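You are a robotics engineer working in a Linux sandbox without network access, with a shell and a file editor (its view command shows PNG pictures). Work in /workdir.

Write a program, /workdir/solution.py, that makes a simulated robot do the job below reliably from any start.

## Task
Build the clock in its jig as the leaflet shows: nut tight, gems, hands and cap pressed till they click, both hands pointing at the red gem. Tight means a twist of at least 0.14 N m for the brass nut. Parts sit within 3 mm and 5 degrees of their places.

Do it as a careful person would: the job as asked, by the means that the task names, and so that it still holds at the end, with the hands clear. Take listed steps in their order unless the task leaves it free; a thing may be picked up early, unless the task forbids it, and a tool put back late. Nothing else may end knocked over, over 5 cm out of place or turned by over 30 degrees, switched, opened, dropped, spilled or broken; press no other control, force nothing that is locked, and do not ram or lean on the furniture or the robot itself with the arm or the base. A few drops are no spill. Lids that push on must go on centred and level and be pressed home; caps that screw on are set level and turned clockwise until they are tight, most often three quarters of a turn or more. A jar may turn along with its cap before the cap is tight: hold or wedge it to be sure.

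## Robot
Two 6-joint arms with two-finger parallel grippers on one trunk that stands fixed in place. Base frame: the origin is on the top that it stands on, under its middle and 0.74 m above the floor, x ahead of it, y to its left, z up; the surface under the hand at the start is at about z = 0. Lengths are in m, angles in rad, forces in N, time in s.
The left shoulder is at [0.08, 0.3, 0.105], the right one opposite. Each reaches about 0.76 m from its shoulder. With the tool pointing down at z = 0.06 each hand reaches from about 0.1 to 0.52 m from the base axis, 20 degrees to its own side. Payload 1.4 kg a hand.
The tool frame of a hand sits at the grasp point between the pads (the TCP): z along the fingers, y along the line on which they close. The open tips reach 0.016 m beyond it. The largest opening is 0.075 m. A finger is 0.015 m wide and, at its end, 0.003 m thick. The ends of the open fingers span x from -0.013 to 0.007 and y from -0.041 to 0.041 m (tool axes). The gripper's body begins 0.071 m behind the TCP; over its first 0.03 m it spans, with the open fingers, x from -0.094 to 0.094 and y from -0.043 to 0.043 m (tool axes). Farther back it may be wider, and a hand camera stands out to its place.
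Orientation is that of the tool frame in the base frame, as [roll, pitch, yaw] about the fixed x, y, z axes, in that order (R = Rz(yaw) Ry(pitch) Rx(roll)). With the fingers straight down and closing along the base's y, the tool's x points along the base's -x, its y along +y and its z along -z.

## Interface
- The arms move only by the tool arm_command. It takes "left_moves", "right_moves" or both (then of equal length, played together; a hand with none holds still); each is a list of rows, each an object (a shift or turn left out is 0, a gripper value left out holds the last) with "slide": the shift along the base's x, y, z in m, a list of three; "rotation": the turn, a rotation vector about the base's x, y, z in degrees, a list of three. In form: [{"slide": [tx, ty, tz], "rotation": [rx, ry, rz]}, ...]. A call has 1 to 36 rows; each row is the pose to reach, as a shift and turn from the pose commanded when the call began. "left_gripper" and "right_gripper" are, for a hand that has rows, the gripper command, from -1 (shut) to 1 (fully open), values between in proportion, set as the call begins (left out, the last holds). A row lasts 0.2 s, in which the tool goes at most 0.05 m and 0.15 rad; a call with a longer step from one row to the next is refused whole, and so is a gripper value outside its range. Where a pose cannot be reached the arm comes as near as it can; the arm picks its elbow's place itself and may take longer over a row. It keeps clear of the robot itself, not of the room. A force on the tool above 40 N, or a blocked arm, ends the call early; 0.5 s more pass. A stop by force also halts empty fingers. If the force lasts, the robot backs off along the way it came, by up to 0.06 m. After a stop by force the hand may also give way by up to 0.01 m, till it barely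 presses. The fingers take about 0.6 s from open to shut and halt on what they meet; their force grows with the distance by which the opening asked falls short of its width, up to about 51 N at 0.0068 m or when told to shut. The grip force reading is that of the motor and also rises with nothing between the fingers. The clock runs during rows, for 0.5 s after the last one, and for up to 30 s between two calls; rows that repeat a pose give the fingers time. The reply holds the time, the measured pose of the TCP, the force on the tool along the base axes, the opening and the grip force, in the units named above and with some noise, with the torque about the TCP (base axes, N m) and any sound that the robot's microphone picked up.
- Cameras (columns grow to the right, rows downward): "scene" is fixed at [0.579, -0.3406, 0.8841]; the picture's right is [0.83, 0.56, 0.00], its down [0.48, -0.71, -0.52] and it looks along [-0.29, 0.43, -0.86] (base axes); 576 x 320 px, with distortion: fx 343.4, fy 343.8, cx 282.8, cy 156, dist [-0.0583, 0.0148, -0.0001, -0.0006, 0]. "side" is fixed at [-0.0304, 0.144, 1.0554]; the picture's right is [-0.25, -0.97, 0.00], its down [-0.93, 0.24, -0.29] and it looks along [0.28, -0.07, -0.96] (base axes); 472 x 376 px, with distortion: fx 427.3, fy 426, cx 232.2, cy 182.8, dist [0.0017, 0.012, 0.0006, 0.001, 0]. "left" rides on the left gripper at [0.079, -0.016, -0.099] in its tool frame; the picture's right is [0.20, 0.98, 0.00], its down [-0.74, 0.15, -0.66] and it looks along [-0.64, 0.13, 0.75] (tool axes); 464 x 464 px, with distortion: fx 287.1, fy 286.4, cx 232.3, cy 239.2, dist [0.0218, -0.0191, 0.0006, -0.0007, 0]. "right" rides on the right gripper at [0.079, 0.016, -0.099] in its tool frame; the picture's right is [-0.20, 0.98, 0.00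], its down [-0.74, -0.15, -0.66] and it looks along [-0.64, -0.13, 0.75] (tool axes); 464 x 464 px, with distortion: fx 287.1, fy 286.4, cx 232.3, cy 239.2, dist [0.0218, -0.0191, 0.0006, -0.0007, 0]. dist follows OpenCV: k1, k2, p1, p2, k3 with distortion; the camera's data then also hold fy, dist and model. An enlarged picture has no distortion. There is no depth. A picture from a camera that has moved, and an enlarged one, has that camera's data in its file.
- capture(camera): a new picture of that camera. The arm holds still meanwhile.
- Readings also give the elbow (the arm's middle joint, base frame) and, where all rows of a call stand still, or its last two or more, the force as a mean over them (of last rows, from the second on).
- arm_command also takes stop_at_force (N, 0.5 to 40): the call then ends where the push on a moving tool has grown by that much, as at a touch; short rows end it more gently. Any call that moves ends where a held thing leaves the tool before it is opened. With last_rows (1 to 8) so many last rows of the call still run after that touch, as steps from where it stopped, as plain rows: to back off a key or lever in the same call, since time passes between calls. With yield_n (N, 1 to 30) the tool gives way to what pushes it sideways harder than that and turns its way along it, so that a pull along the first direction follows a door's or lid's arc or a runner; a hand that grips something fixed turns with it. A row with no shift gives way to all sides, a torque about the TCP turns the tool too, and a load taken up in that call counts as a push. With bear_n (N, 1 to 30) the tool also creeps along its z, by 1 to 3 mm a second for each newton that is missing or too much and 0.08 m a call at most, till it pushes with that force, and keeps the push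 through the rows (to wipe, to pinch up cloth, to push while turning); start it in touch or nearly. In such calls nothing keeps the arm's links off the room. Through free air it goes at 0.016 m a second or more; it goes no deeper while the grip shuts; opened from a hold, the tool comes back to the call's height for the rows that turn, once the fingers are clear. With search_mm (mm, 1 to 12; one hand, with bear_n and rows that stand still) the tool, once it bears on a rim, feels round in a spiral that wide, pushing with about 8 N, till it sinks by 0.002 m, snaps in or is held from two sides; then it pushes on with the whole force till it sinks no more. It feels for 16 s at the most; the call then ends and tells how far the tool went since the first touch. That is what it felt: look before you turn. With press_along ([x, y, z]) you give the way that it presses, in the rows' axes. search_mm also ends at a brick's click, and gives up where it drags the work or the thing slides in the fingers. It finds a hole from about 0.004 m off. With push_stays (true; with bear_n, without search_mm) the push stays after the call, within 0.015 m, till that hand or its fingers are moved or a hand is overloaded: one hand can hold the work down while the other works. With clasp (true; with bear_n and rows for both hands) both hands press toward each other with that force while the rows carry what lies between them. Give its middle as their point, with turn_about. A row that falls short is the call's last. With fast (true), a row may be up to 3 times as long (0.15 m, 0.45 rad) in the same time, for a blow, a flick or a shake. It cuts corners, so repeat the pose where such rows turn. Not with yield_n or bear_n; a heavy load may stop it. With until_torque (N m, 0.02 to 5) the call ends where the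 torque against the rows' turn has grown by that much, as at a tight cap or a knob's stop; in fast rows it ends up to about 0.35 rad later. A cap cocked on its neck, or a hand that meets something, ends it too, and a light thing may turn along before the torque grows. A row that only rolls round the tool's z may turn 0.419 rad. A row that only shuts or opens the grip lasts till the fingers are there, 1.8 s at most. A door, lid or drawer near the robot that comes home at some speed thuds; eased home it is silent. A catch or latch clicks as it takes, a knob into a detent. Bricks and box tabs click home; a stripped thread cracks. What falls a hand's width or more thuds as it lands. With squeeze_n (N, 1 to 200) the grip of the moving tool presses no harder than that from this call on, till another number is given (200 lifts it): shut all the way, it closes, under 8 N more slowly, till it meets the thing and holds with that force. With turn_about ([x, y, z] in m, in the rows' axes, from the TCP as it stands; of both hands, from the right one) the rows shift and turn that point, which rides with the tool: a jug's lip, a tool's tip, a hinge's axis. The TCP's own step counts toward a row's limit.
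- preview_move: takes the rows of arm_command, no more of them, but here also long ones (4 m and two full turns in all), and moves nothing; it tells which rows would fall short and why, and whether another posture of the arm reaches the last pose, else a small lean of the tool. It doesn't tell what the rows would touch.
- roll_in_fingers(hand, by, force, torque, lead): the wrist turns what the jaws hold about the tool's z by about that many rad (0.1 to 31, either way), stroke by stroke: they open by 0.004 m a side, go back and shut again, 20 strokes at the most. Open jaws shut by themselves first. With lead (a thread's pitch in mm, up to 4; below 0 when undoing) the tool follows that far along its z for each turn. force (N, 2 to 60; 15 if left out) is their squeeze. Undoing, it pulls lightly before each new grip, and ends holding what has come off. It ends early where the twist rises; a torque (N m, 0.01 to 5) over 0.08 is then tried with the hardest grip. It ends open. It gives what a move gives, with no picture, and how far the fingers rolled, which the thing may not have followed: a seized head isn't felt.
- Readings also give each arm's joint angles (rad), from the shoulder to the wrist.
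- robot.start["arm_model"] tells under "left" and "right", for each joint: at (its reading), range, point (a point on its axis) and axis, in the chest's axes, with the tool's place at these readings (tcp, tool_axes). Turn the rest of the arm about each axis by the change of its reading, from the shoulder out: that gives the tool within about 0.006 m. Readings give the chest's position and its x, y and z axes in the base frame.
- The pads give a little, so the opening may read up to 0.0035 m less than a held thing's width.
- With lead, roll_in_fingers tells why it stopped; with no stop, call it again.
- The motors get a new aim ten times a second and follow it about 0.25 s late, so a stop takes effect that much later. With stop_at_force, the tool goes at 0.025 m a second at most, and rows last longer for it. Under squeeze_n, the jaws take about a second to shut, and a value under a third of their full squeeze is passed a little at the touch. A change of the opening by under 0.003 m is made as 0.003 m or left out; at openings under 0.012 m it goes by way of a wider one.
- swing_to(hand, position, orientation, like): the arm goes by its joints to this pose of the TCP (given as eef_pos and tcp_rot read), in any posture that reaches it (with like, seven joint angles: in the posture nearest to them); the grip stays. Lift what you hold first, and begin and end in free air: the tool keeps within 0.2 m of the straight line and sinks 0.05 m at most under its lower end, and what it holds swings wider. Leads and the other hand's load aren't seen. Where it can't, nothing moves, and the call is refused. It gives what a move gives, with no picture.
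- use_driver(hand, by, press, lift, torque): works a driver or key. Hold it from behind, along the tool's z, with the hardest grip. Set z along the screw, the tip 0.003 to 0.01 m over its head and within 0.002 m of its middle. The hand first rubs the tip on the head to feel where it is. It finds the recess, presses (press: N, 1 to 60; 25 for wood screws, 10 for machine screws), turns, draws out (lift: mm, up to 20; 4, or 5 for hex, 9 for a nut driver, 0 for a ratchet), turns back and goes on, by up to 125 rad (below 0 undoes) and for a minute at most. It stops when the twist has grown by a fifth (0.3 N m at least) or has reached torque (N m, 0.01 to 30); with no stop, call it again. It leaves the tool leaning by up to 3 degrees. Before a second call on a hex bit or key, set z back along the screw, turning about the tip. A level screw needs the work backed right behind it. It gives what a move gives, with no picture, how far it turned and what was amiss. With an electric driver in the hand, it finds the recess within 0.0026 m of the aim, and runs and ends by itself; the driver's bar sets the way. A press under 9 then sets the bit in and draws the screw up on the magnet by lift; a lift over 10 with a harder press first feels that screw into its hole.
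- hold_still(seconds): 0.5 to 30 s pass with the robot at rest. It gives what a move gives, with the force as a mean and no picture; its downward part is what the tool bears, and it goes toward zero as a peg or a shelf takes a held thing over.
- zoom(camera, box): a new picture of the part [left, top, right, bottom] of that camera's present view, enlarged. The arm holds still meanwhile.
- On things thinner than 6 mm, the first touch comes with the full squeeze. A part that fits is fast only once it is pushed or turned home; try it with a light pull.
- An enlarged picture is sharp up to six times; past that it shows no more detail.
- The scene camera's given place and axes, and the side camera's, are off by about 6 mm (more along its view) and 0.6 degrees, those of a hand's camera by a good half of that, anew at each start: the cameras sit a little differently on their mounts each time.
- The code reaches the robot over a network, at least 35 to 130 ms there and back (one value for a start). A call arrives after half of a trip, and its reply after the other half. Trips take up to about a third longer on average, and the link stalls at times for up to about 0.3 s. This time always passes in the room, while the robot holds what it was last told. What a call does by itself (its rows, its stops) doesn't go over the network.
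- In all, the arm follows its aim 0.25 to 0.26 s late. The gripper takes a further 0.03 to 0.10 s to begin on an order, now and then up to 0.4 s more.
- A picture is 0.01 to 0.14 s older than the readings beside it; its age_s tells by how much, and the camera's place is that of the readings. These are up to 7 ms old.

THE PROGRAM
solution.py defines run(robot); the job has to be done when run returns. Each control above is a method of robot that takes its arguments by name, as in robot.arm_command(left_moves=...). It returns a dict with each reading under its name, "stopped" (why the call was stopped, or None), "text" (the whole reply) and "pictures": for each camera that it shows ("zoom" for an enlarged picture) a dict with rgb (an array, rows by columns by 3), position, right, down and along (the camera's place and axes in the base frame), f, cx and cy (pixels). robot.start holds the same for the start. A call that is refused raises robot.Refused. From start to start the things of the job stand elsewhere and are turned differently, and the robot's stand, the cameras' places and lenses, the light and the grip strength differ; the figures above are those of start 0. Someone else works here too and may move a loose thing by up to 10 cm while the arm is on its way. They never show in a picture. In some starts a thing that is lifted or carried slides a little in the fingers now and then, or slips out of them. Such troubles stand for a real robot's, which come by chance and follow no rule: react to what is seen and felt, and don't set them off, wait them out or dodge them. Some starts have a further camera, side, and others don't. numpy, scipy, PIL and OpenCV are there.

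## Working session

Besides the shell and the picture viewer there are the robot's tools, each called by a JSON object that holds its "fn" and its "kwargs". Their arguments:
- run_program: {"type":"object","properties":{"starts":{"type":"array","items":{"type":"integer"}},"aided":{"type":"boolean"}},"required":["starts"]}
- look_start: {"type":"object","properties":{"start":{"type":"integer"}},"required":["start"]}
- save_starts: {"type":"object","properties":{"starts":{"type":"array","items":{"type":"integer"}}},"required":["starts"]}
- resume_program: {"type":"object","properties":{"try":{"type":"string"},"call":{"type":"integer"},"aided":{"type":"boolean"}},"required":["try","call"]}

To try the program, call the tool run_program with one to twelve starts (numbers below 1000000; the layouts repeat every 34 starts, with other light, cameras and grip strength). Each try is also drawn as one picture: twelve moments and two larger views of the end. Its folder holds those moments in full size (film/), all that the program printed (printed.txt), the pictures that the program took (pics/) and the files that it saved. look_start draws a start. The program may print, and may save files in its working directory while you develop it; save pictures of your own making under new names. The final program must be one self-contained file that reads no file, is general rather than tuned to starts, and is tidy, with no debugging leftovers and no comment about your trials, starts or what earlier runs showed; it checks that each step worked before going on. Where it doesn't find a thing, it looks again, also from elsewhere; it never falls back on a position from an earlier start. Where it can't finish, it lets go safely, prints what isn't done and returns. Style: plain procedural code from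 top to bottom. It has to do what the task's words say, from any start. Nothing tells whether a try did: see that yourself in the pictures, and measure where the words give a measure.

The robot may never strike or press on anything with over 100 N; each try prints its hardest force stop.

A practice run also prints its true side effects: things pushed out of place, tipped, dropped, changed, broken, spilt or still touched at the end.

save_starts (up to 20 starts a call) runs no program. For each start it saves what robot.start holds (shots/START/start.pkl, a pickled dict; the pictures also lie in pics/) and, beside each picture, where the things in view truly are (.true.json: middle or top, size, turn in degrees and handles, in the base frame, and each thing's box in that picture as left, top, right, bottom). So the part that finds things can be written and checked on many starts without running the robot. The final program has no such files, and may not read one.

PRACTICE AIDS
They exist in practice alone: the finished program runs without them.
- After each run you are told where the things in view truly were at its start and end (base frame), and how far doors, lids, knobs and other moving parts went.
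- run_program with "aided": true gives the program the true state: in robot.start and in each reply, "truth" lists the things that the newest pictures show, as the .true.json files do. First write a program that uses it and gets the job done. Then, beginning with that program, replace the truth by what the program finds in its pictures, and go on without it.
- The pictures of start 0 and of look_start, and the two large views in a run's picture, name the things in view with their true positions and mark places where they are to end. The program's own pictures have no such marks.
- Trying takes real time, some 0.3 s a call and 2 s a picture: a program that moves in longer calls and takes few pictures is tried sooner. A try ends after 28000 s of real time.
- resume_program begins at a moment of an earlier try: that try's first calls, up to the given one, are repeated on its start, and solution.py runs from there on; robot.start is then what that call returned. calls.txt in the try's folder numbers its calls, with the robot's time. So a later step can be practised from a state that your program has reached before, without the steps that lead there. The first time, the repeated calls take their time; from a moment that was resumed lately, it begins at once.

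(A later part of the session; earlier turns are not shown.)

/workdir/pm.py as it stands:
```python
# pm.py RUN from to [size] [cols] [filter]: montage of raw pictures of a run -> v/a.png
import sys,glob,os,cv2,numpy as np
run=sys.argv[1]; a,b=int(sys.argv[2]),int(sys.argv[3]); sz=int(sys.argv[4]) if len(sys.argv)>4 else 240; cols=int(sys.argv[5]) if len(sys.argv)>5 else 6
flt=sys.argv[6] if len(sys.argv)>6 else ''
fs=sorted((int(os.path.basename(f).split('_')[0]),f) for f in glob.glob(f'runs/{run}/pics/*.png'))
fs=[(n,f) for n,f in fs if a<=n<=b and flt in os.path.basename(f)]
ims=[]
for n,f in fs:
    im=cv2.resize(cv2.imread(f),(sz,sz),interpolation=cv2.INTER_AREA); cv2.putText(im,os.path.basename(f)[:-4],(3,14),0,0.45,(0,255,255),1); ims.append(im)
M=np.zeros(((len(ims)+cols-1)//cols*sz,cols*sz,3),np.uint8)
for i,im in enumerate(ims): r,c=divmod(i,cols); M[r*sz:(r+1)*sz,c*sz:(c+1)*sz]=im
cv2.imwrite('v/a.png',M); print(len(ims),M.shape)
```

View /workdir/v/a.png

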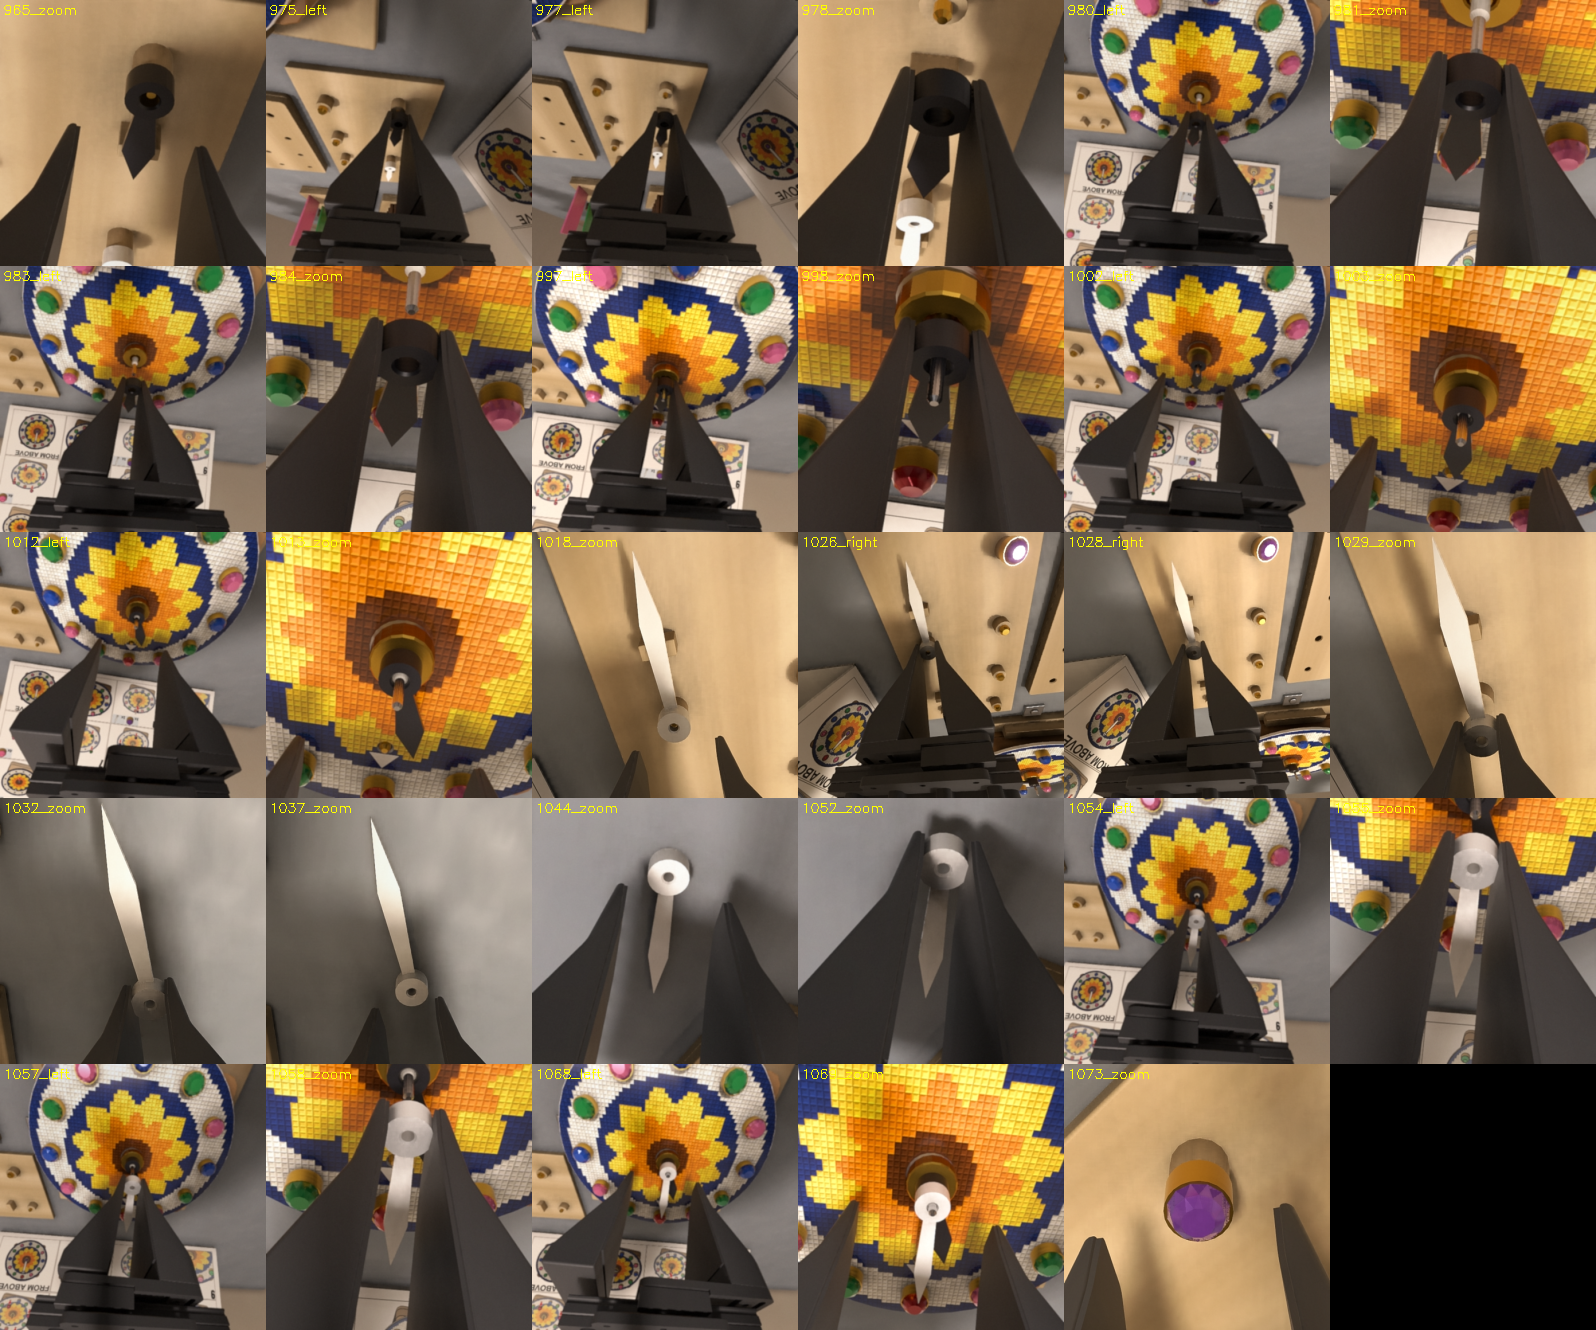

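```bash
cd /workdir; cat > pc.py <<'E'
# pc.py RUN a b: calls between picture numbers a and b, with durations
import sys,glob,os
run=sys.argv[1]; a,b=int(sys.argv[2]),int(sys.argv[3])
fs=sorted((int(os.path.basename(f).split('_')[0]),os.path.basename(f)[:-4]) for f in glob.glob(f'runs/{run}/pics/*.png'))
fs=[f for f in fs if f[0]>0]
L=[l.split() for l in open(f'runs/{run}/calls.txt')]
shots=[i for i,l in enumerate(L) if l[3] in('capture','zoom')]
name=dict(zip(shots,fs))
idx=[i for i in name if a<=name[i][0]<=b]
print(len(shots),len(fs),' '.join(f"{L[i][0]}:[{name[i][1]}]" if i in name else f"{L[i][3][0]}{float(L[i][1])-float(L[i-1][1]):.1f}" for i in range(idx[0],idx[-1]+1)))
E
python3 pc.py 046_start154 980 1013; grep -c "" /dev/null; for d in runs/04[125]_start*; do grep -E "no click at|pressed on top|lies (hour|minute)" $d/log.txt | awk -v d=${d#runs/} '{print d,$0}' ; done | grep -E "no click|on top" | cut -c1-120 | head -30
```

```text
243 243 921:[980_left] 922:[981_zoom] a1.2 924:[983_left] 925:[984_zoom] a1.2 a1.2 a2.6 a2.6 a1.5 a4.0 a2.6 a1.6 a6.8 a2.6 a1.6 937:[997_left] 938:[998_zoom] a1.4 a1.6 a1.4 942:[1002_left] 943:[1003_zoom] a1.8 a1.4 a1.2 a2.6 a1.5 a1.6 a1.4 a1.4 952:[1012_left] 953:[1013_zoom]
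0
041_start74 [113 193s] pressed on top [-1.1, 0.3, 4.9] [1.4, 0.3, 8.7]
041_start74 [421 1012s] no click at [0.3, -2.3, 4.7]
041_start74 [459 1125s] no click at [0.5, 0.4, 1.7]
041_start74 [468 1140s] pressed on top [-4.6, 0.4, 11.4] [-0.5, -0.8, 27.3]
041_start74 [701 1742s] no click at [-0.1, 0.2, 6.7]
041_start74 [729 1854s] no click at [0.7, 0.9, 5.7]
041_start82 [752 1609s] no click at [-4.9, -0.0, 5.1]
041_start82 [886 1917s] no click at [0.5, 0.3, 1.4]
041_start82 [896 1934s] pressed on top [0.0, -0.8, 7.2] [-6.0, -6.4, 26.7]
041_start82 [907 1951s] pressed on top [0.1, -0.1, 6.8] [-7.0, -6.8, 27.4]
041_start82 [1431 2866s] no click at [-7.2, 0.0, 1.6]
041_start82 [1465 3017s] no click at [-3.2, 0.3, 5.5]
041_start87 [202 327s] pressed on top [-0.7, -0.7, 4.0] [-0.3, 0.0, 3.1]
042_start101 [426 1631s] no click at [-0.3, -0.6, 2.7]
042_start101 [435 1650s] pressed on top [-3.8, -0.4, 10.9] [-0.7, -0.4, 26.3]
042_start101 [557 1910s] pressed on top [3.9, 0.3, 11.7] [1.3, 1.0, 26.7]
042_start101 [860 2582s] no click at [1.9, -0.9, 6.9]
042_start101 [874 2693s] no click at [2.7, -1.6, 7.6]
042_start58 [316 1163s] no click at [1.2, -2.8, 4.6]
042_start58 [573 1735s] no click at [0.5, 0.1, 1.8]
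042_start58 [581 1750s] pressed on top [0.6, 4.3, 10.2] [1.8, -0.9, 28.0]
042_start58 [965 2266s] no click at [0.5, -0.1, 2.0]
042_start58 [977 2282s] pressed on top [-5.4, -0.2, 9.0] [-1.5, 1.7, 27.3]
042_start58 [1014 2396s] no click at [-1.3, -2.3, 4.1]
042_start59 [461 1448s] no click at [-0.6, -2.3, 6.4]
042_start59 [767 2179s] no click at [-1.2, 1.2, 11.6]
042_start59 [925 2560s] no click at [-0.2, 0.6, 1.3]
042_start59 [947 2596s] pressed on top [-4.7, 0.8, 3.6] [-1.5, -0.2, 26.1]
042_start60 [507 1627s] no click at [-0.3, -0.4, 3.2]
042_start60 [516 1645s] pressed on top [2.2, 0.4, 11.7] [3.3, 0.0, 27.0]
```

```bash
cd /workdir; python3 - <<'E'
import glob,os
fs=sorted((int(os.path.basename(f).split('_')[0]),os.path.basename(f)[:-4]) for f in glob.glob('/workdir/runs/046_start158/pics/*.png'))
print([f for n,f in fs if 'zoom' in f][-22:])
E
```

```text
['711_zoom', '715_zoom', '727_zoom', '736_zoom', '740_zoom', '744_zoom', '760_zoom', '767_zoom', '772_zoom', '777_zoom', '780_zoom', '784_zoom', '789_zoom', '803_zoom', '811_zoom', '815_zoom', '841_zoom', '846_zoom', '857_zoom', '871_zoom', '882_zoom', '898_zoom']
```

```bash
cd /workdir; python3 pm.py 046_start158 866 910 266 6; python3 pc.py 046_start158 871 900; for d in runs/04[125]_start*; do awk -v d=${d#runs/} '/CHECKPOINT pink gem/{n++} n==4 && /no click at|pressed on top|lies (hour|minute)|CHECKPOINT (hour|minute|cap)/{sub(/^\[[0-9]+ [0-9]+s\] /,""); sub(/CHECKPOINT /,"#"); sub(/lies (hour|minute) hand /,"L"); sub(/pressed on top/,"TOP"); sub(/no click at/,"NC"); gsub(/, /,","); sub(/\] \[.*/,"]"); s=s" "$0} END{print d,s}' $d/log.txt; done | cut -c1-330
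```

```text
7 (532, 1596, 3)
887 887 813:[871_zoom] a2.1 a1.4 a1.2 a1.4 a1.8 a1.7 a1.4 a1.6 a1.4 823:[881_left] 824:[882_zoom] a1.9 a1.4 a1.2 a1.4 a1.2 a1.2 a1.2 a1.3 a1.2 a2.0 a1.4 a1.5 a1.6 a1.4 839:[897_left] 840:[898_zoom]
041_start57  L(-0.1 0.6 0.6 y0.2 t1.1) 0.6 0.1 #hour hand L(-0.7 0.2 1.7 y0.5 t1.2) 0.78 0.39 #minute hand #cap
041_start74  L(-0.4 0.5 0.6 y0.3 t0.6) 0.53 0.2 #hour hand L(0.3 0.3 -0.4 y0.3 t0.9) 0.82 0.56 #minute hand #cap
041_start82  L(-1.4 -0.3 2.5 y-0.4 t1.2) 0.66 0.14 #hour hand L(0.0 -0.4 0.1 y0.9 t0.5) 0.78 0.42 #minute hand NC [-7.2,0.0,1.6] NC [-3.2,0.3,5.5] #cap
041_start87  L(0.1 -0.6 0.4 y0.3 t3.0) 0.57 0.05 #hour hand L(0.1 -0.4 0.4 y-0.3 t0.6) 0.79 0.5 #minute hand #cap
042_start101  L(-0.0 0.0 -0.4 y0.3 t0.7) 0.51 0.02 #hour hand L(-1.3 -0.3 1.6 y-0.3 t1.2) 0.79 0.47 #minute hand NC [1.9,-0.9,6.9] NC [2.7,-1.6,7.6] #cap
042_start58  L(-0.6 -0.1 1.2 y0.1 t1.4) 0.64 0.14 #hour hand L(0.1 -0.2 0.2 y0.2 t0.7) 0.75 0.45 #minute hand #cap
042_start59  NC [-0.2,0.6,1.3] L(-0.5 0.5 2.1 y3.1 t5.3) 0.6 -0.01 L(-0.7 0.7 2.3 y-0.6 t5.5) 0.62 -0.06 TOP [-4.7,0.8,3.6] L(-0.7 0.5 1.3 y0.5 t0.9) 0.66 0.05 #hour hand L(-0.4 0.5 0.7 y0.1 t0.9) 0.78 0.44 #minute hand #cap
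042_start60  L(-0.2 -0.7 0.6 y0.0 t0.6) 0.59 0.05 #hour hand NC [-1.3,0.2,12.2] L(-0.3 -0.8 0.6 y0.1 t0.8) 0.82 0.49 #minute hand #cap
042_start61  L(-1.7 -0.1 3.2 y0.3 t1.2) 0.59 0.14 #hour hand L(-0.5 -0.2 1.3 y0.8 t1.1) 0.79 0.41 #minute hand #cap
042_start62  NC [1.7,-0.3,0.3] L(-0.4 -0.5 1.7 y4.7 t5.3) 0.5 -0.37 L(0.6 -0.3 1.0 y-4.9 t5.4) 0.55 -0.32 L(0.5 -0.2 1.0 y-2.9 t5.3) 0.49 -0.3 TOP [-1.7,0.9,4.4] L(-0.1 -0.2 -0.0 y-3.2 t0.8) 0.53 -0.2 #hour hand
042_start63  L(-0.5 -0.4 0.4 y0.3 t1.3) 0.57 -0.23 #hour hand L(-0.1 -0.5 0.2 y0.2 t0.8) 0.77 0.45 #minute hand #cap
042_start64 
042_start65  L(4.3 -0.5 -1.8 y0.0 t17.0) 0.62 0.37 #hour hand NC [-1.5,0.7,12.6] L(-0.6 -0.4 1.0 y0.3 t1.1) 0.8 0.45 #minute hand #cap
042_start66  L(-0.5 -0.2 0.4 y1.0 t1.5) 0.63 0.21 #hour hand L(-0.1 -0.4 -0.0 y-0.3 t0.8) 0.74 0.41 #minute hand #cap
042_start77  L(-0.6 0.3 0.8 y0.2 t2.3) 0.58 0.14 #hour hand L(-0.3 0.1 0.5 y0.4 t1.0) 0.78 0.41 #minute hand #cap
042_start83  L(-1.9 0.6 2.6 y0.0 t2.6) 0.59 0.01 #hour hand L(-0.7 0.5 1.0 y0.0 t1.2) 0.78 0.44 #minute hand #cap
045_start136  L(2.5 0.7 1.6 y0.1 t10.2) 0.57 0.37 #hour hand L(-0.5 0.5 0.8 y0.5 t0.9) 0.81 0.43 #minute hand #cap
045_start137  L(-0.5 0.5 0.3 y0.2 t2.2) 0.56 0.01 #hour hand L(-0.3 0.2 0.3 y0.6 t0.7) 0.73 0.43 #minute hand #cap
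045_start138  L(-1.3 0.4 1.5 y0.6 t0.8) 0.63 -0.09 #hour hand L(-0.3 0.4 0.4 y-0.1 t0.5) 0.81 0.47 #minute hand NC [-0.4,-2.0,6.1] #cap
045_start139  NC [1.1,0.3,2.3] L(0.4 0.3 1.1 y-0.2 t5.4) 0.53 -0.2 TOP [-1.8,1.4,4.3] L(-0.0 0.2 0.1 y0.1 t0.7) 0.52 -0.11 #hour hand L(0.2 -0.0 -0.1 y0.0 t0.6) 0.76 0.46 #minute hand #cap
045_start140  L(-0.6 0.7 0.4 y0.5 t1.9) 0.55 -0.12 #hour hand L(-0.5 0.6 0.4 y-0.0 t1.0) 0.78 0.44 #minute hand #cap
045_start141  L(-0.4 -0.4 0.5 y-0.1 t1.7) 0.64 0.17 #hour hand NC [-0.9,1.6,12.1] L(0.2 -0.6 -0.3 y0.5 t0.2) 0.76 0.52 #minute hand #cap
045_start143  L(-0.9 -0.5 1.5 y0.4 t1.3) 0.64 0.05 #hour hand L(-0.8 -0.6 1.3 y-0.0 t1.0) 0.77 0.51 #minute hand #cap
045_start144  L(2.6 -0.8 1.0 y0.2 t13.8) 0.63 0.35 #hour hand L(-0.5 -0.6 0.8 y-0.1 t1.1) 0.76 0.42 #minute hand #cap
045_start146  L(-1.1 0.4 1.3 y0.4 t2.3) 0.64 0.18 #hour hand NC [0.3,0.0,1.4] L(-0.2 0.2 1.3 y0.2 t5.2) 0.83 0.6 TOP [-3.3,-0.9,2.7] L(-0.2 0.1 0.1 y0.5 t0.4) 0.77 0.58 #minute hand #cap
045_start147  L(-1.2 -0.4 1.5 y0.1 t2.9) 0.55 0.17 #hour hand L(-0.8 -0.7 1.3 y0.8 t0.8) 0.79 0.45 #minute hand #cap
045_start148  L(-0.2 0.7 0.6 y0.1 t2.3) 0.59 0.19 #hour hand L(-0.2 0.4 0.7 y0.3 t0.8) 0.77 0.45 #minute hand #cap
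045_start149  L(3.5 -0.2 -0.0 y0.1 t15.6) 0.57 0.37 #hour hand L(-1.0 -0.3 1.8 y0.1 t1.3) 0.79 0.44 #minute hand #cap
```

View /workdir/v/a.png

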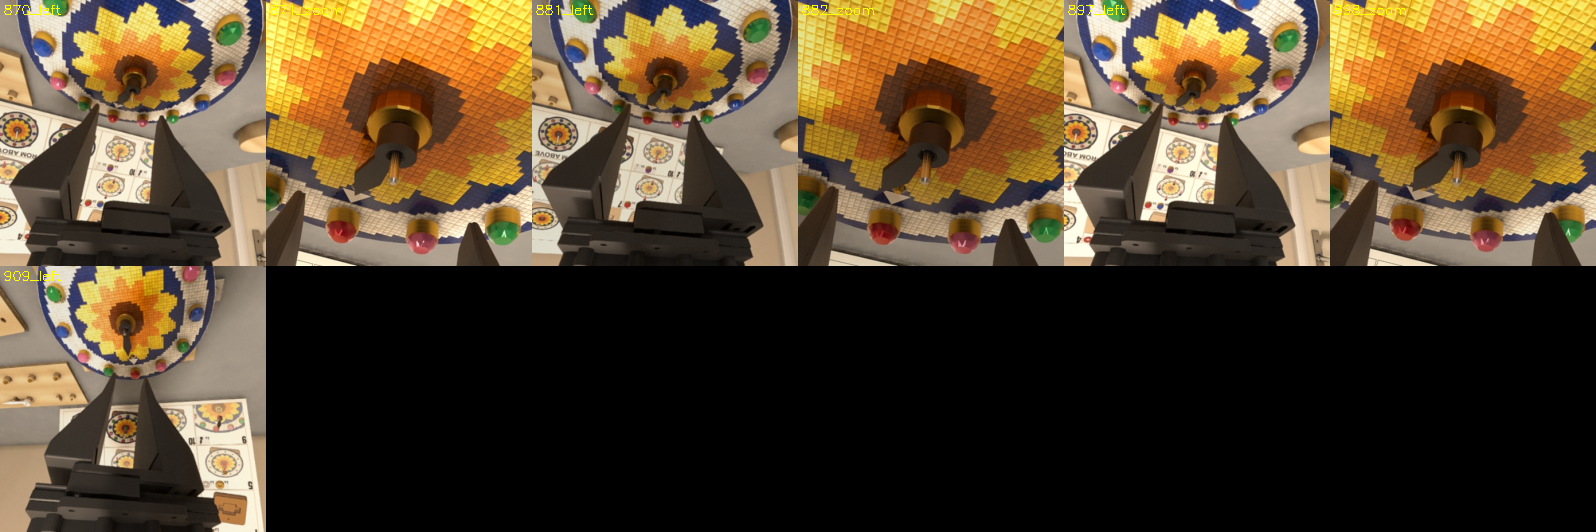

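```bash
cd /workdir; for r in 042_start59 042_start62 045_start139 045_start146 045_start147 045_start148; do echo "== $r"; awk '/CHECKPOINT pink gem/{n++} n==4' runs/$r/log.txt | awk '/CHECKPOINT minute/{exit} /in hand|touched at|rubbed|pressed|relaxed|no click|snap|pop|CHECK/{sub(/^\[[0-9]+ [0-9]+s\] /,""); gsub(/, /,","); print}' | awk -v r=$r 'r~/146/ || !f{print} /CHECKPOINT hour/{f=1}' | sed -e 's/in hand \(hour\|minute\) hand/IH/' -e 's/ s [0-9.-]* r/ r/' | cut -c1-110; done
```

```text
== 042_start59
CHECKPOINT pink gem
IH q 0.82 r[-0.6,-0.7,0.8] s[-0.9,0.2,-3.0] [0.9,0.2,13.0]
IH q 0.81 r[-0.1,-0.1,-0.1] s[0.2,-0.1,-0.4] [1.2,0.1,12.5]
IH q 0.81 r[-0.7,0.2,0.2] s[-0.2,0.1,0.3] [1.1,0.1,12.7]
touched at [-2.5,-0.0,12.9] [-0.2,0.1,1.1]
rubbed to [-0.8,-0.1,4.5] [-0.1,-0.4,1.2]
pressed to [-3.2,1.1,-4.1] [-1.1,0.5,27.7]
relaxed to [-0.3,0.2,2.4] [-3.2,0.5,-0.7]
rubbed to [-0.5,-0.1,1.7] [-2.3,1.0,4.2]
  > arm_command {'bear_n': 28,'press_along': [0,0,-1]} {'heard': 'snap'}
pressed to [-2.9,0.0,-3.1] [-1.4,-0.2,26.4]
  > arm_command {'bear_n': 7,'press_along': [0,0,-1]} {'heard': 'pop'}
relaxed to [-0.6,-0.3,1.6] [-1.9,0.5,5.3]
rubbed to [-0.3,0.2,1.9] [0.0,-0.9,5.8]
  > arm_command {'bear_n': 28,'press_along': [0,0,-1]} {'heard': 'snap'}
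pressed to [-2.6,0.7,-3.1] [-1.1,-0.5,27.1]
  > arm_command {'bear_n': 7,'press_along': [0,0,-1]} {'heard': 'pop'}
relaxed to [-0.4,-0.3,1.5] [-1.1,0.3,8.7]
IH q 0.72 r[0.6,0.1,-0.8] s[-0.2,0.1,0.7] [1.0,0.2,13.3]
no click at [-0.2,0.6,1.3]
  > arm_command {'bear_n': 28,'press_along': [0,0,-1]} {'heard': 'snap'}
pressed on top [-4.7,0.8,3.6] [-1.5,-0.2,26.1]
CHECKPOINT hour hand
== 042_start62
CHECKPOINT pink gem
IH q 0.82 r[1.0,-1.0,3.5] s[-2.8,0.3,-6.6] [4.4,0.3,12.2]
IH q 0.73 r[0.7,-0.0,-0.5] s[1.0,-0.3,-1.3] [4.3,0.2,12.4]
touched at [0.7,-1.0,2.9] [0.5,0.0,1.2]
rubbed to [1.4,0.0,0.2] [-1.9,0.4,7.5]
  > arm_command {'bear_n': 28,'press_along': [0,0,-1]} {'heard': 'snap'}
pressed to [0.6,0.6,-5.6] [-8.7,1.4,28.4]
  > arm_command {'bear_n': 7,'press_along': [0,0,-1]} {'heard': 'pop'}
relaxed to [1.8,0.5,0.0] [-3.1,-0.2,5.7]
rubbed to [1.7,-0.1,0.1] [-3.8,-0.4,4.7]
  > arm_command {'bear_n': 28,'press_along': [0,0,-1]} {'heard': 'snap'}
pressed to [0.6,0.7,-5.3] [-7.5,0.9,27.7]
  > arm_command {'bear_n': 7,'press_along': [0,0,-1]} {'heard': 'pop'}
relaxed to [2.0,0.1,0.2] [-1.2,-0.5,5.4]
rubbed to [1.7,0.1,0.4] [1.2,-1.0,5.5]
  > arm_command {'bear_n': 28,'press_along': [0,0,-1]} {'heard': 'snap'}
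pressed to [0.3,0.8,-6.1] [-8.5,1.7,29.3]
  > arm_command {'bear_n': 7,'press_along': [0,0,-1]} {'heard': 'pop'}
relaxed to [1.8,0.2,-0.1] [-1.4,0.0,8.3]
IH q 0.57 r[-0.3,1.6,-0.4] s[1.3,-0.2,-1.6] [4.5,0.2,12.4]
no click at [1.7,-0.3,0.3]
  > arm_command {'bear_n': 28,'press_along': [0,0,-1]} {'heard': 'snap'}
pressed on top [-1.7,0.9,4.4] [-10.4,1.6,25.0]
CHECKPOINT hour hand
== 045_start139
CHECKPOINT pink gem
IH q 0.93 r[0.2,-0.6,2.6] s[0.4,0.3,-1.4] [4.3,0.2,12.6]
IH q 0.82 r[0.4,-0.1,-0.1] s[0.4,-0.1,-0.6] [4.1,0.3,12.8]
IH q 0.78 r[-0.0,0.1,-0.1] s[0.7,-0.1,-1.0] [4.2,0.2,12.7]
touched at [1.3,0.6,4.4] [0.8,0.1,1.8]
rubbed to [0.6,-0.5,-0.1] [-2.4,0.3,8.0]
pressed to [-0.1,1.0,-5.2] [-7.6,0.2,28.8]
relaxed to [1.3,0.2,2.3] [-1.3,0.4,0.1]
rubbed to [0.8,-0.1,-0.0] [-3.0,0.6,6.5]
pressed to [0.5,0.5,-4.8] [-7.7,0.6,29.2]
relaxed to [1.2,0.2,1.9] [-1.7,0.0,0.3]
rubbed to [1.0,0.8,0.2] [0.2,-1.0,6.5]
pressed to [-0.4,1.3,-5.1] [-8.0,0.3,28.5]
relaxed to [0.5,0.6,2.2] [-1.5,-0.2,-0.7]
IH q 0.6 r[1.3,-2.0,2.8] s[0.7,-0.2,-1.2] [4.4,0.1,12.3]
no click at [1.1,0.3,2.3]
  > arm_command {'bear_n': 28,'press_along': [0,0,-1]} {'heard': 'snap'}
pressed on top [-1.8,1.4,4.3] [-7.4,2.1,29.7]
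CHECKPOINT hour hand
== 045_start146
CHECKPOINT pink gem
IH q 0.81 r[-0.8,-0.2,1.0] s[1.4,0.2,-0.2] [1.0,0.1,14.1]
IH q 0.83 r[-0.5,-0.1,-0.0] s[0.5,-0.0,-0.8] [1.1,0.1,13.9]
touched at [-0.1,-0.7,3.2] [-0.1,0.9,0.8]
  > arm_command {'bear_n': 28,'press_along': [0,0,-1]} {'heard': 'snap'}
pressed to [-2.7,-0.2,-3.3] [3.8,0.7,28.1]
relaxed to [-0.3,-0.1,0.1] [-0.7,0.1,6.7]
CHECKPOINT hour hand
IH q 0.19 r[-0.2,-10.5,2.8] s[-1.8,0.1,-0.0] [0.2,0.1,14.4]
IH q 0.45 r[-2.1,-20.5,-4.3] s[0.5,0.4,-4.5] [3.2,0.3,10.0]
IH q 0.63 r[0.0,20.3,-1.4] s[1.2,-0.4,1.1] [2.5,0.0,11.8]
IH q 0.49 r[-1.1,0.1,0.3] s[-0.0,0.1,0.0] [2.0,0.1,12.5]
touched at [0.1,0.3,1.5] [0.4,-0.1,0.6]
pressed to [-1.5,-0.3,-5.4] [-4.8,-1.1,28.8]
relaxed to [0.7,0.2,0.9] [-2.3,-0.2,0.8]
rubbed to [0.7,-0.5,0.3] [-2.7,0.4,5.6]
pressed to [-1.7,-1.0,-5.6] [-4.2,-0.6,27.1]
relaxed to [1.0,-0.1,1.3] [-2.5,-1.4,-0.4]
rubbed to [0.7,0.2,0.7] [1.8,0.2,5.4]
pressed to [-2.0,-0.2,-5.6] [-3.9,1.0,27.7]
relaxed to [0.9,0.1,1.2] [-1.8,-1.3,-1.0]
IH q 0.75 r[1.7,-0.1,-1.1] s[0.6,-0.2,-1.0] [2.2,0.2,12.2]
no click at [0.3,0.0,1.4]
  > arm_command {'bear_n': 28,'press_along': [0,0,-1]} {'heard': 'snap'}
pressed on top [-3.3,-0.9,2.7] [-2.8,0.9,28.7]
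== 045_start147
CHECKPOINT pink gem
IH q 0.69 r[0.7,-0.5,1.2] s[-0.5,-0.0,1.2] [-1.7,0.0,15.1]
IH q 0.87 r[0.2,0.0,0.0] s[-0.5,-0.1,0.7] [-1.6,0.0,15.0]
IH q 0.75 r[-0.3,0.2,2.2] s[-0.1,0.1,-0.7] [2.9,0.1,13.5]
IH q 0.83 r[0.9,-0.4,0.1] s[0.3,-0.1,-0.5] [2.7,0.1,13.8]
touched at [-2.1,0.9,20.0] [-1.0,1.0,3.5]
rubbed to [-2.0,0.9,19.8] [-2.5,0.9,4.7]
rubbed to [-0.1,-1.0,0.3] [1.0,-0.3,7.9]
  > arm_command {'bear_n': 28,'press_along': [0,0,-1]} {'heard': 'snap'}
pressed to [-2.6,-0.2,-4.6] [-0.2,0.9,27.0]
relaxed to [-0.3,-1.1,-1.0] [-2.8,1.3,5.5]
CHECKPOINT hour hand
== 045_start148
CHECKPOINT pink gem
IH q 0.72 r[1.0,-0.7,4.1] s[-0.5,-0.0,1.9] [-1.4,0.1,18.0]
IH q 0.88 r[-0.6,0.2,-0.0] s[-0.8,-0.1,1.2] [-1.2,0.1,17.7]
IH q 0.85 r[-1.1,-0.1,0.9] s[-0.4,0.1,-1.2] [1.0,0.1,12.7]
IH q 0.85 r[0.5,-0.1,-0.1] s[0.7,-0.2,-1.1] [0.8,0.1,13.1]
touched at [-0.1,-0.1,5.7] [0.2,-0.2,1.1]
  > arm_command {'bear_n': 28,'press_along': [0,0,-1]} {'heard': 'snap'}
pressed to [-2.5,0.4,-4.3] [1.8,0.6,26.9]
relaxed to [-0.6,-0.7,-0.8] [1.1,0.2,7.8]
CHECKPOINT hour hand
```

```bash
cd /workdir; cat src/16_parts.py | cut -c1-260; cat src/15_shapes.py | cut -c1-200; cat src/37_moving.py
```

```text
def gripper_shape(gap):
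    """The two finger tips, the two finger roots and the body, in the tool frame."""
    def section(z, x0, x1, y0, y1):
        return [(x, gap / 2 / MM + y, z) for x in (x0, x1) for y in (y0, y1)]
    knee = section(-11.3, -28, 7, 0.65, 7.7)
    parts = (section(16, -6, 6.5, 0, 3) + knee, knee + section(-58, 7.5, 7.6, 3.9, 27) + section(-35, -53.6, -53, 3.4, 13) + section(-58, -53.6, -53, 3.4, 13))
    return [solid("black", np.array(part) * [1, side, 1]) for part in parts for side in (1, -1)] + [prism(None, oblong(-94, 8, -72, 72), -100, -56)]


def gem_shape(colour):
    return [lathe("brass", (1.3, -4), (2.5, -2), (2.4, 0)), lathe("brass", (7.4, 0), (8, 0.6), (8, 8)),
            lathe(colour, (7.5, 8), (6.5, 10.7), (4, 13.2))]


def hand_shape(colour, bore, *half_blade):
    return [lathe(colour, (7, 0), (7, 8)), prism(colour, [*half_blade, *[(x, -y) for x, y in half_blade]], 1.3, 3.2), spot(None, bore, 8)]


BASE_TOP, TRAY_TOP, BOARD_TOP, POST_TOP, PEDESTAL_TOP = np.array([40, 12, 8, 18, 30]) * MM
GEM_RING, PEG_RADIUS, DIAL_RADIUS = np.array([76, 50, 95]) * MM
TRAY_HOLES = [(x, y, 12) for x in (-40, 0, 40) for y in (-60, -20, 20, 60)]
HALF_POCKET = [(24.5, 27.5), (8, 27.5), (8, 47.7), (-20, 47.7), (-20, 27.5), (-36.6, 27.5)]

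SHAPES = {
    "base": [prism("pine", oblong(-94, 94, -94, 94), 4, 14), prism("oak", oblong(-75, 75, -75, 75, 12), 14, 39.3),
             mark(None, oblong(-75, 75, -75, 75, 12), 40), mark(None, HALF_POCKET + [(x, -y) for x, y in HALF_POCKET[::-1]], 39.5),
             lathe("brass", (2.2, 40), (2.2, 43), (1.2, 44.5), at=(50, 0)),
             *[prism(None, oblong(76, 91.6, -38, 38) @ turn(UP * k * np.pi / 2)[:2, :2], 14, 25) for k in range(4)]],
    "tray": [prism("pine", oblong(-60, 60, -80, 80, 4), 0, 12), *[spot(None, 2.8, z, (x, y)) for x, y, z in TRAY_HOLES]],
    "board": [prism("pine", oblong(-56, 56, -111, 111), 0, 8)],
    "movement": [prism(None, oblong(-36, 24, -27, 27, 2.6), 0, 16), mark("label", oblong(-32.2, -20, -23.1, 23.1), 16.1),
                 lathe("brass", (4, 16), (4, 33), (3, 34)), lathe("steel", (2.5, 34), (2.5, 41.3), (1.8, 42)), lathe("steel", (1.25, 42), (1.25, 54.5))],
    "dial": [lathe(None, (95, 0), (95, 3.8)), mosaic("white", lambda r, a: r < 87.3, 4), mosaic("navy", lambda r, a: r < 64.4, 4),
             mosaic("yellow", lambda r, a: r < 47 + 10.5 * np.abs(np.sin(6 * a)) ** 1.5, 4),
             mosaic("orange", lambda r, a: r < 29.75 + 11.25 * np.abs(np.cos(6 * a)) ** 0.7, 4), mosaic("brown", lambda r, a: r < 19.4, 4)],
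    "rubber washer": [lathe("rubber", (12, 0), (12, 4)), spot(None, 4.6, 4)],
    "steel washer": [lathe(None, (11.1, 0), (11.1, 1.8)), spot("steel", 11.1, 2), spot(None, 4.85, 2)],
    "nut": [lathe("brass", (10.3, 0), (10.9, 0.6), (10.9, 7.4), (10.3, 8)), spot(None, 4.85, 8)],
    "hour hand": hand_shape("black", 3.4, (6, 2.6), (27.7, 5.7), (42.5, 0.1)),
    "minute hand": hand_shape("pale", 1.3, (6, 2.6), (41, 4), (62.5, 0.1)),
    "cap": [lathe("brass", (6.4, 0), (6.4, 8)), spot(None, 6.4, 8), lathe("purple", (5.8, 8), (5, 10.2), (3.1, 12.3))],
    **{colour + " gem": gem_shape(colour) for colour in ("red", "blue", "green", "pink")},
    "gem": gem_shape("jewel"),
    "pedestal": [lathe(None, (46, 0), (46, 30))],
}


# ---------------------------------------------------------------- shapes: lists of convex solids and flat marks, in mm

def solid(colour, points):
    points = np.asarray(points, float) * MM
    planes = ConvexHull(points).equations
    return Record(colour=colour, points=points, planes=planes[np.unique(planes.round(5), axis=0, return_index=True)[1]])


def mark(colour, outline, z):
    """A flat patch that faces up. Its outline runs anticlockwise."""
    return Record(colour=colour, points=np.c_[np.asarray(outline)[:, :2], np.full(len(outline), z)] * MM, planes=None)


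def lathe(colour, *rings, at=(0, 0)):
    return solid(colour, np.concatenate([circle(radius, z, 32) + [*at, 0] for radius, z in rings]))


def spot(colour, radius, z, at=(0, 0)):
    return mark(colour, circle(radius) + [*at, 0], z)


def oblong(x0, x1, y0, y1, corner=0.0):
    middles = ((x1 - corner, y1 - corner), (x0 + corner, y1 - corner), (x0 + corner, y0 + corner), (x1 - corner, y0 + corner))
    return np.array([(x + corner * np.cos(a), y + corner * np.sin(a)) for i, (x, y) in enumerate(middles)
                     for a in (i + np.linspace(0, 1, 5 if corner else 1)) * np.pi / 2])


def prism(colour, outline, bottom, top):
    return solid(colour, [(x, y, z) for z in (bottom, top) for x, y in outline])


def mosaic(colour, inside, z, cell=2.8):
    """The patch of the dial's tiles whose middles pass the test inside(radius, angle)."""
    x, y = np.meshgrid(*2 * [(np.arange(68) - 33.5) * cell])
    tiles = np.kron(inside(np.hypot(x, y), np.arctan2(y, x)), np.ones((6, 6))).astype(np.uint8)
    outline = max(cv2.findContours(tiles, cv2.RETR_EXTERNAL, cv2.CHAIN_APPROX_SIMPLE)[0], key=len)[::-1, 0]
    return mark(colour, (np.round((outline + 0.5) / 6) - 34) * cell, z)



# ---------------------------------------------------------------- moving clear of things

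SHOULDER = np.eye(6)[1]
LIFTS = (0, 0.06, 0.12, 0.2, 0.3, 0.45)
lenses = {}


def corners_of(kind):
    return np.concatenate([piece.points for piece in SHAPES[kind]])


def gripper_points(gap):
    """Points on the finger ends and on the rest of the gripper, in the tool frame."""
    half = gap / 2 / MM
    ends = [(x, side * (half + y), z) for z, heel, thick in ((16, -6, 3), (9, -11.6, 4.2), (2, -17.3, 5.4), (-11.3, -28, 7.7))
            for x in np.linspace(heel, 6.5, 4) for y in (0, thick) for side in (1, -1)]
    rest = [(x, side * (half + y), z) for x, y, z in ((-53, 13, -35), (-23, 15, -35), (7, 17, -35), (7, 27, -58), (-23, 20, -58), (-53, 13, -58), (-94, 4, -62))
            for side in (1, -1)]
    rest += [(-96, y, -55) for y in (-43, -25, 0, 25, 43)]
    rest += [(x, side * y, z) for x, y in ((-94, 25), (-70, 43), (-44, 43), (-18, 43), (8, 43), (45, 20)) for side in (1, 0, -1) for z in (-71, -86, -101)]
    rest += [(x, y, z) for x in (78, 95, 112) for y in (-33, 0, 33) for z in (-98, -115, -132)]
    rest += [(x, y, z) for x in (-82, -63, -44, -25, -6) for y in (-40, 0, 40) for z in (-120, -140, -160, -180, -200)]
    return np.array(ends) * MM, np.array(rest) * MM


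def clearance(heights, points):
    return np.min(points[..., 2] - height_at(heights, points))


def room_around(among, margin=10 * MM):
    return Record(fine=height_map(among, 1.5 * MM), wide=height_map(among, margin))


def fits(room, T, gap):
    ends, rest = gripper_points(gap)
    return clearance(room.fine, placed(T, ends)) > 0.3 * MM and clearance(room.wide, placed(T, rest)) > 4 * MM


def joint_way(hand, corners, step):
    way = []
    for a, b in zip(corners, corners[1:]):
        count = int(np.ceil(np.abs(b - a).max() / step))
        way += [pose_at(hand, a + (b - a) * (i + 1) / count) for i in range(count)]
        way += way[-1:]
    return way


def from_foot(T):
    """The way to the fingers from the middle of the zone that the robot keeps free round its nearer foot."""
    return placed(T, [0, 0, -0.02]) - [0, np.sign(T[1, 3]) * 0.3, 0]


def clear_of_foot(T):
    """Two poses that lead from T away from the robot's foot if it is close to that: straight up, then outward."""
    short = max(0.195 - np.linalg.norm(from_foot(T)), 0)
    return shifted(T, short * UP), shifted(T, short * (UP + unit(from_foot(T) * [1, 1, 0])))


def way_to(hand, T, held, step):
    """Poses that lead to T by the joints, lifted at the shoulder as far as it takes to pass over everything."""
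    leaving, arriving = clear_of_foot(tool(hand)), clear_of_foot(T)
    first, last = joints_for(hand, leaving[1])[0], joints_for(hand, arriving[1])[0]
    points = np.concatenate(gripper_points(opening[hand]) + ((placed(held.inside, corners_of(held.thing.kind)),) if held else ()))
    heights = height_map([thing for thing in things if not held or thing is not held.thing], 15 * MM)
    best = (-np.inf, None)
    for up, down in sorted(((a, b) for a in LIFTS for b in LIFTS), key=sum):
        corners = [first, first - up * SHOULDER, last - down * SHOULDER, last]
        clear = min(clearance(heights, placed(at, points)) for at in [pose_at(hand, corners[1])] + joint_way(hand, corners[1:3], 0.04))
        best = max(best, (clear, corners), key=lambda entry: entry[0])
        if clear > 15 * MM:
            break
    return [*leaving, *joint_way(hand, best[1], step), arriving[0], T]


def travel(hand, T, held=None):
    trim[hand] = 0.0
    follow(hand, way_to(hand, T, held, 0.09), rest=1)
    if np.linalg.norm((tool(hand) - T)[:3, 3]) > 0.035:
        raise Trouble(f"the {hand} hand does not get to its aim")


def settle(hand, T, aside, height):
    """Takes up what the soft joints leave undone. Every move scatters a little, so it asks less with each try."""
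    for moves in range(10):
        miss = difference(T, tool(hand))
        if np.linalg.norm(miss / [3 * DEG, 3 * DEG, 3 * DEG, aside, aside, height]) < 1.1 ** moves:
            return True
        if moves > 2 and np.linalg.norm(miss[3:]) > 12 * MM:
            raise Trouble(f"the {hand} hand does not get to its aim")
        follow(hand, [T], 0.01)
        if np.linalg.norm(reading[hand + "_contact_force"]) > 20:
            raise Trouble(f"something is in the way of the {hand} hand")
    return False


def rise(hand, height):
    """Goes straight up, as far as the arm can."""
    while height > 0 and joints_for(hand, shifted(tool(hand), height * UP))[1] < -0.1:
        height -= 5 * MM
    follow(hand, [shifted(tool(hand), height * UP)], 0.012)


def park(hand):
    q = np.array([90 * DEG if hand == "left" else -90 * DEG, 0.15, 1.45, 1.35, 0, 0])
    if np.abs(joints_for(hand, tool(hand))[0] - q).max() > 0.2:
        travel(hand, pose_at(hand, q))


def bearing_of(hand, point):
    return np.arctan2(*(point - ARM_BASE[hand])[1::-1])


def viewpoint(hand, point, room, distance=0.22, aside=0.0):
    """A tool pose from which the hand's camera sees the point clear of the fingers, or None."""
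    poses = []
    for lean in np.arange(-10, 61, 10) * DEG:
        for heading in np.arange(-100, 101, 20) * DEG:
            for away in np.array([1, 0.85, 1.2, 1.4]) * distance:
                R = hand_turn(bearing_of(hand, point) + heading, lean)
                T = pose(R, point - R @ placed(mount(hand), away * unit(np.array([0, -0.4, 1]))))
                screened = hidden(room.fine, (T @ mount(hand))[:3, 3], point[None] + 0.015 * UP)[0]
                poses.append((abs(heading - aside) + 1.5 * abs(lean) + 2 * abs(away / distance - 1) + 2 * screened, T))
    for _, T in sorted(poses, key=lambda entry: entry[0]):
        if joints_for(hand, T)[1] > 0.06 and np.linalg.norm(from_foot(T)) > 0.2 and fits(room, shifted(T, -0.02 * UP), FULL_GAP):
            return T
    return None


def take(hand, box=None):
    picture = call("capture", camera=hand)["pictures"][hand] if box is None else call("zoom", camera=hand, box=box)["pictures"]["zoom"]
    return view_of(hand, picture)


def close_up(hand, point, radius):
    """An enlarged picture of what lies within radius of the point."""
    lens, size = lenses[hand], lenses[hand].size
    lens.T = tool(hand) @ mount(hand)
    lens.eye = lens.T[:3, 3]
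    half = int(np.clip(radius / pixel_size(lens, point), size.min() / 12, size.min() / 2))
    middle = np.clip(project(lens, point), half, size - half).astype(int)
    return take(hand, [int(edge) for edge in (*(middle - half), *(middle + half))])
```

```bash
cd /workdir; python3 - <<'E'
import glob,os
for s in (159,160):
    fs=sorted((int(os.path.basename(f).split('_')[0]),os.path.basename(f)[:-4]) for f in glob.glob(f'/workdir/runs/046_start{s}/pics/*.png'))
    print([n for n,f in fs if 'zoom' in f][:150])
E
python3 pm.py 046_start160 172 260 266 6
```

```text
[117, 125, 128, 138, 142, 150, 155, 162, 166, 178, 183, 196, 198, 203, 206, 215, 222, 230, 231, 236, 238, 247, 250, 257, 261, 266, 269, 277, 281, 284, 291, 376, 384, 389, 395, 399, 405, 409, 413, 417, 420, 423, 442, 445, 457, 460, 463, 467, 470, 473, 483, 490, 494, 497, 500, 511, 515, 520, 531, 543, 558, 565, 568, 571, 575, 578, 582, 603, 604, 618, 627, 630, 635, 636, 649, 651, 666, 668, 670, 686, 688, 712, 715, 732, 744, 747, 752, 757, 763, 769, 773, 782, 785, 790, 793, 797, 810, 814, 826, 828, 842, 845, 858, 871, 1285, 1286, 1551, 1552, 1606, 1607, 1661, 1662, 1673, 1676, 1677, 1750, 1751, 2167, 2173, 2231, 2232, 2287, 2288, 2583, 2584, 2933, 2934, 3054, 3072, 3073, 3080, 3081]
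[66, 74, 79, 82, 90, 94, 107, 110, 113, 121, 125, 130, 145, 148, 150, 154, 162, 168, 177, 187, 188, 197, 205, 217, 221, 226, 233, 243, 247, 254, 258, 263, 265, 272, 274, 279, 280]
16 (798, 1596, 3)
```

View /workdir/v/a.png

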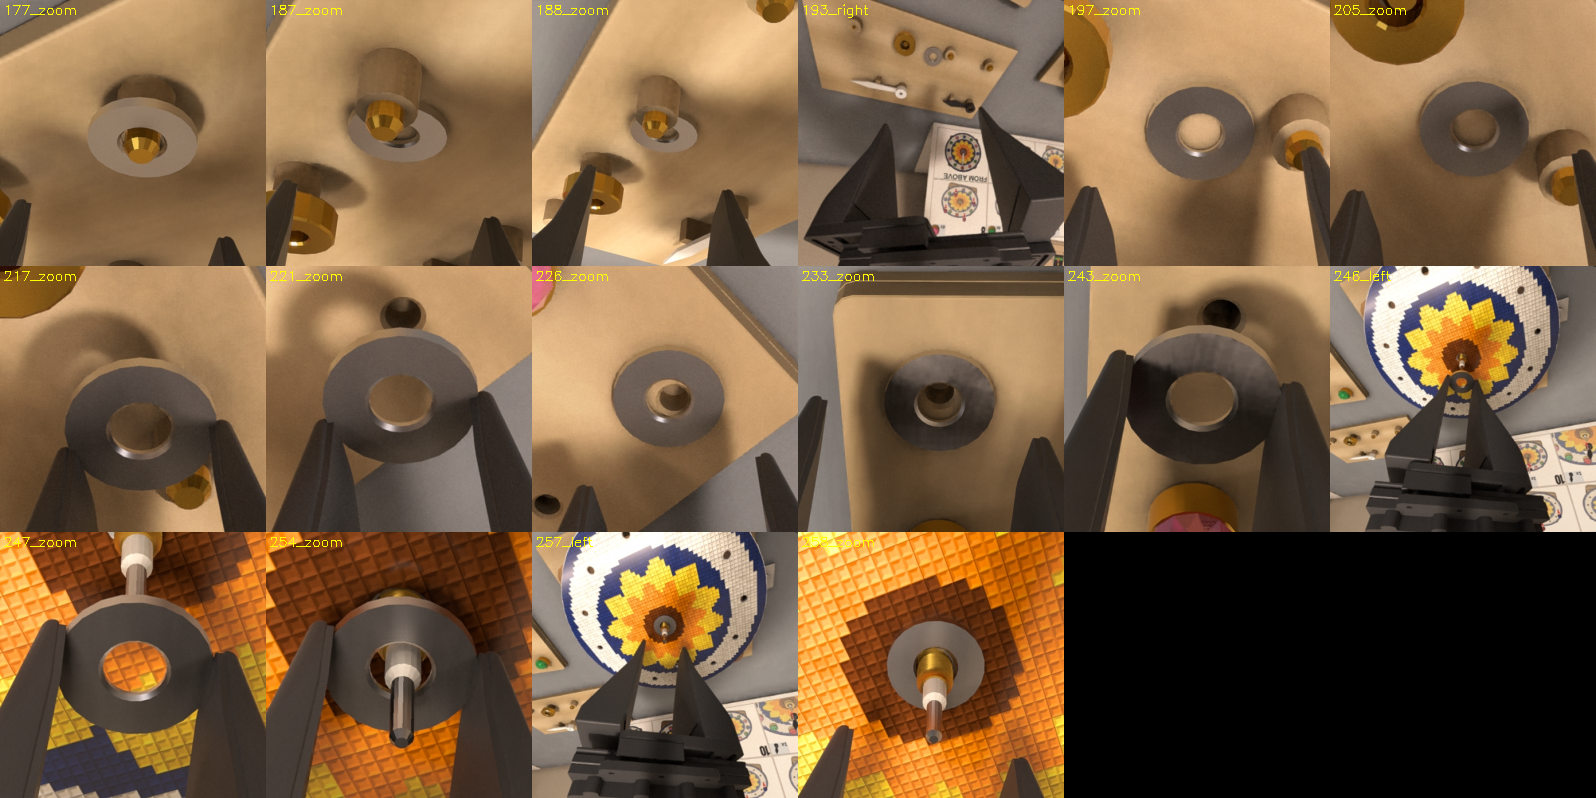

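```bash
cd /workdir; python3 pm.py 046_start160 261 300 320 5; python3 pc.py 046_start160 177 284
```

```text
14 (960, 1600, 3)
826 826 149:[177_zoom] a2.0 a1.2 a1.1 a3.2 a1.8 a1.3 a3.9 a1.2 158:[187_zoom] 159:[188_zoom] a7.9 a3.6 a7.8 163:[193_right] a3.1 a2.6 a1.1 167:[197_zoom] a3.2 a1.1 a1.2 a1.5 a1.5 a5.5 174:[205_zoom] a3.3 a1.2 a1.2 a1.1 a1.2 a1.1 a1.2 a2.5 a2.4 a1.2 a1.4 186:[217_zoom] a4.7 a1.2 189:[221_zoom] a2.1 a2.5 a1.4 a1.3 194:[226_zoom] a8.9 a1.5 a7.8 a1.0 a1.1 200:[233_zoom] a1.9 a1.1 a1.4 a1.1 a1.2 a2.5 a2.2 a1.2 a1.8 210:[243_zoom] a5.8 212:[246_left] 213:[247_zoom] a1.7 a1.3 a1.6 a1.3 a1.4 a1.3 220:[254_zoom] a1.4 a1.5 223:[257_left] 224:[258_zoom] a2.3 a7.2 a7.5 228:[263_zoom] a4.7 230:[265_zoom] a2.3 a1.4 a1.2 a2.1 a1.2 a1.3 237:[272_zoom] a2.5 239:[274_zoom] a1.4 a2.6 a1.3 a1.4 244:[279_zoom] 245:[280_zoom] a3.0 247:[283_right]
```

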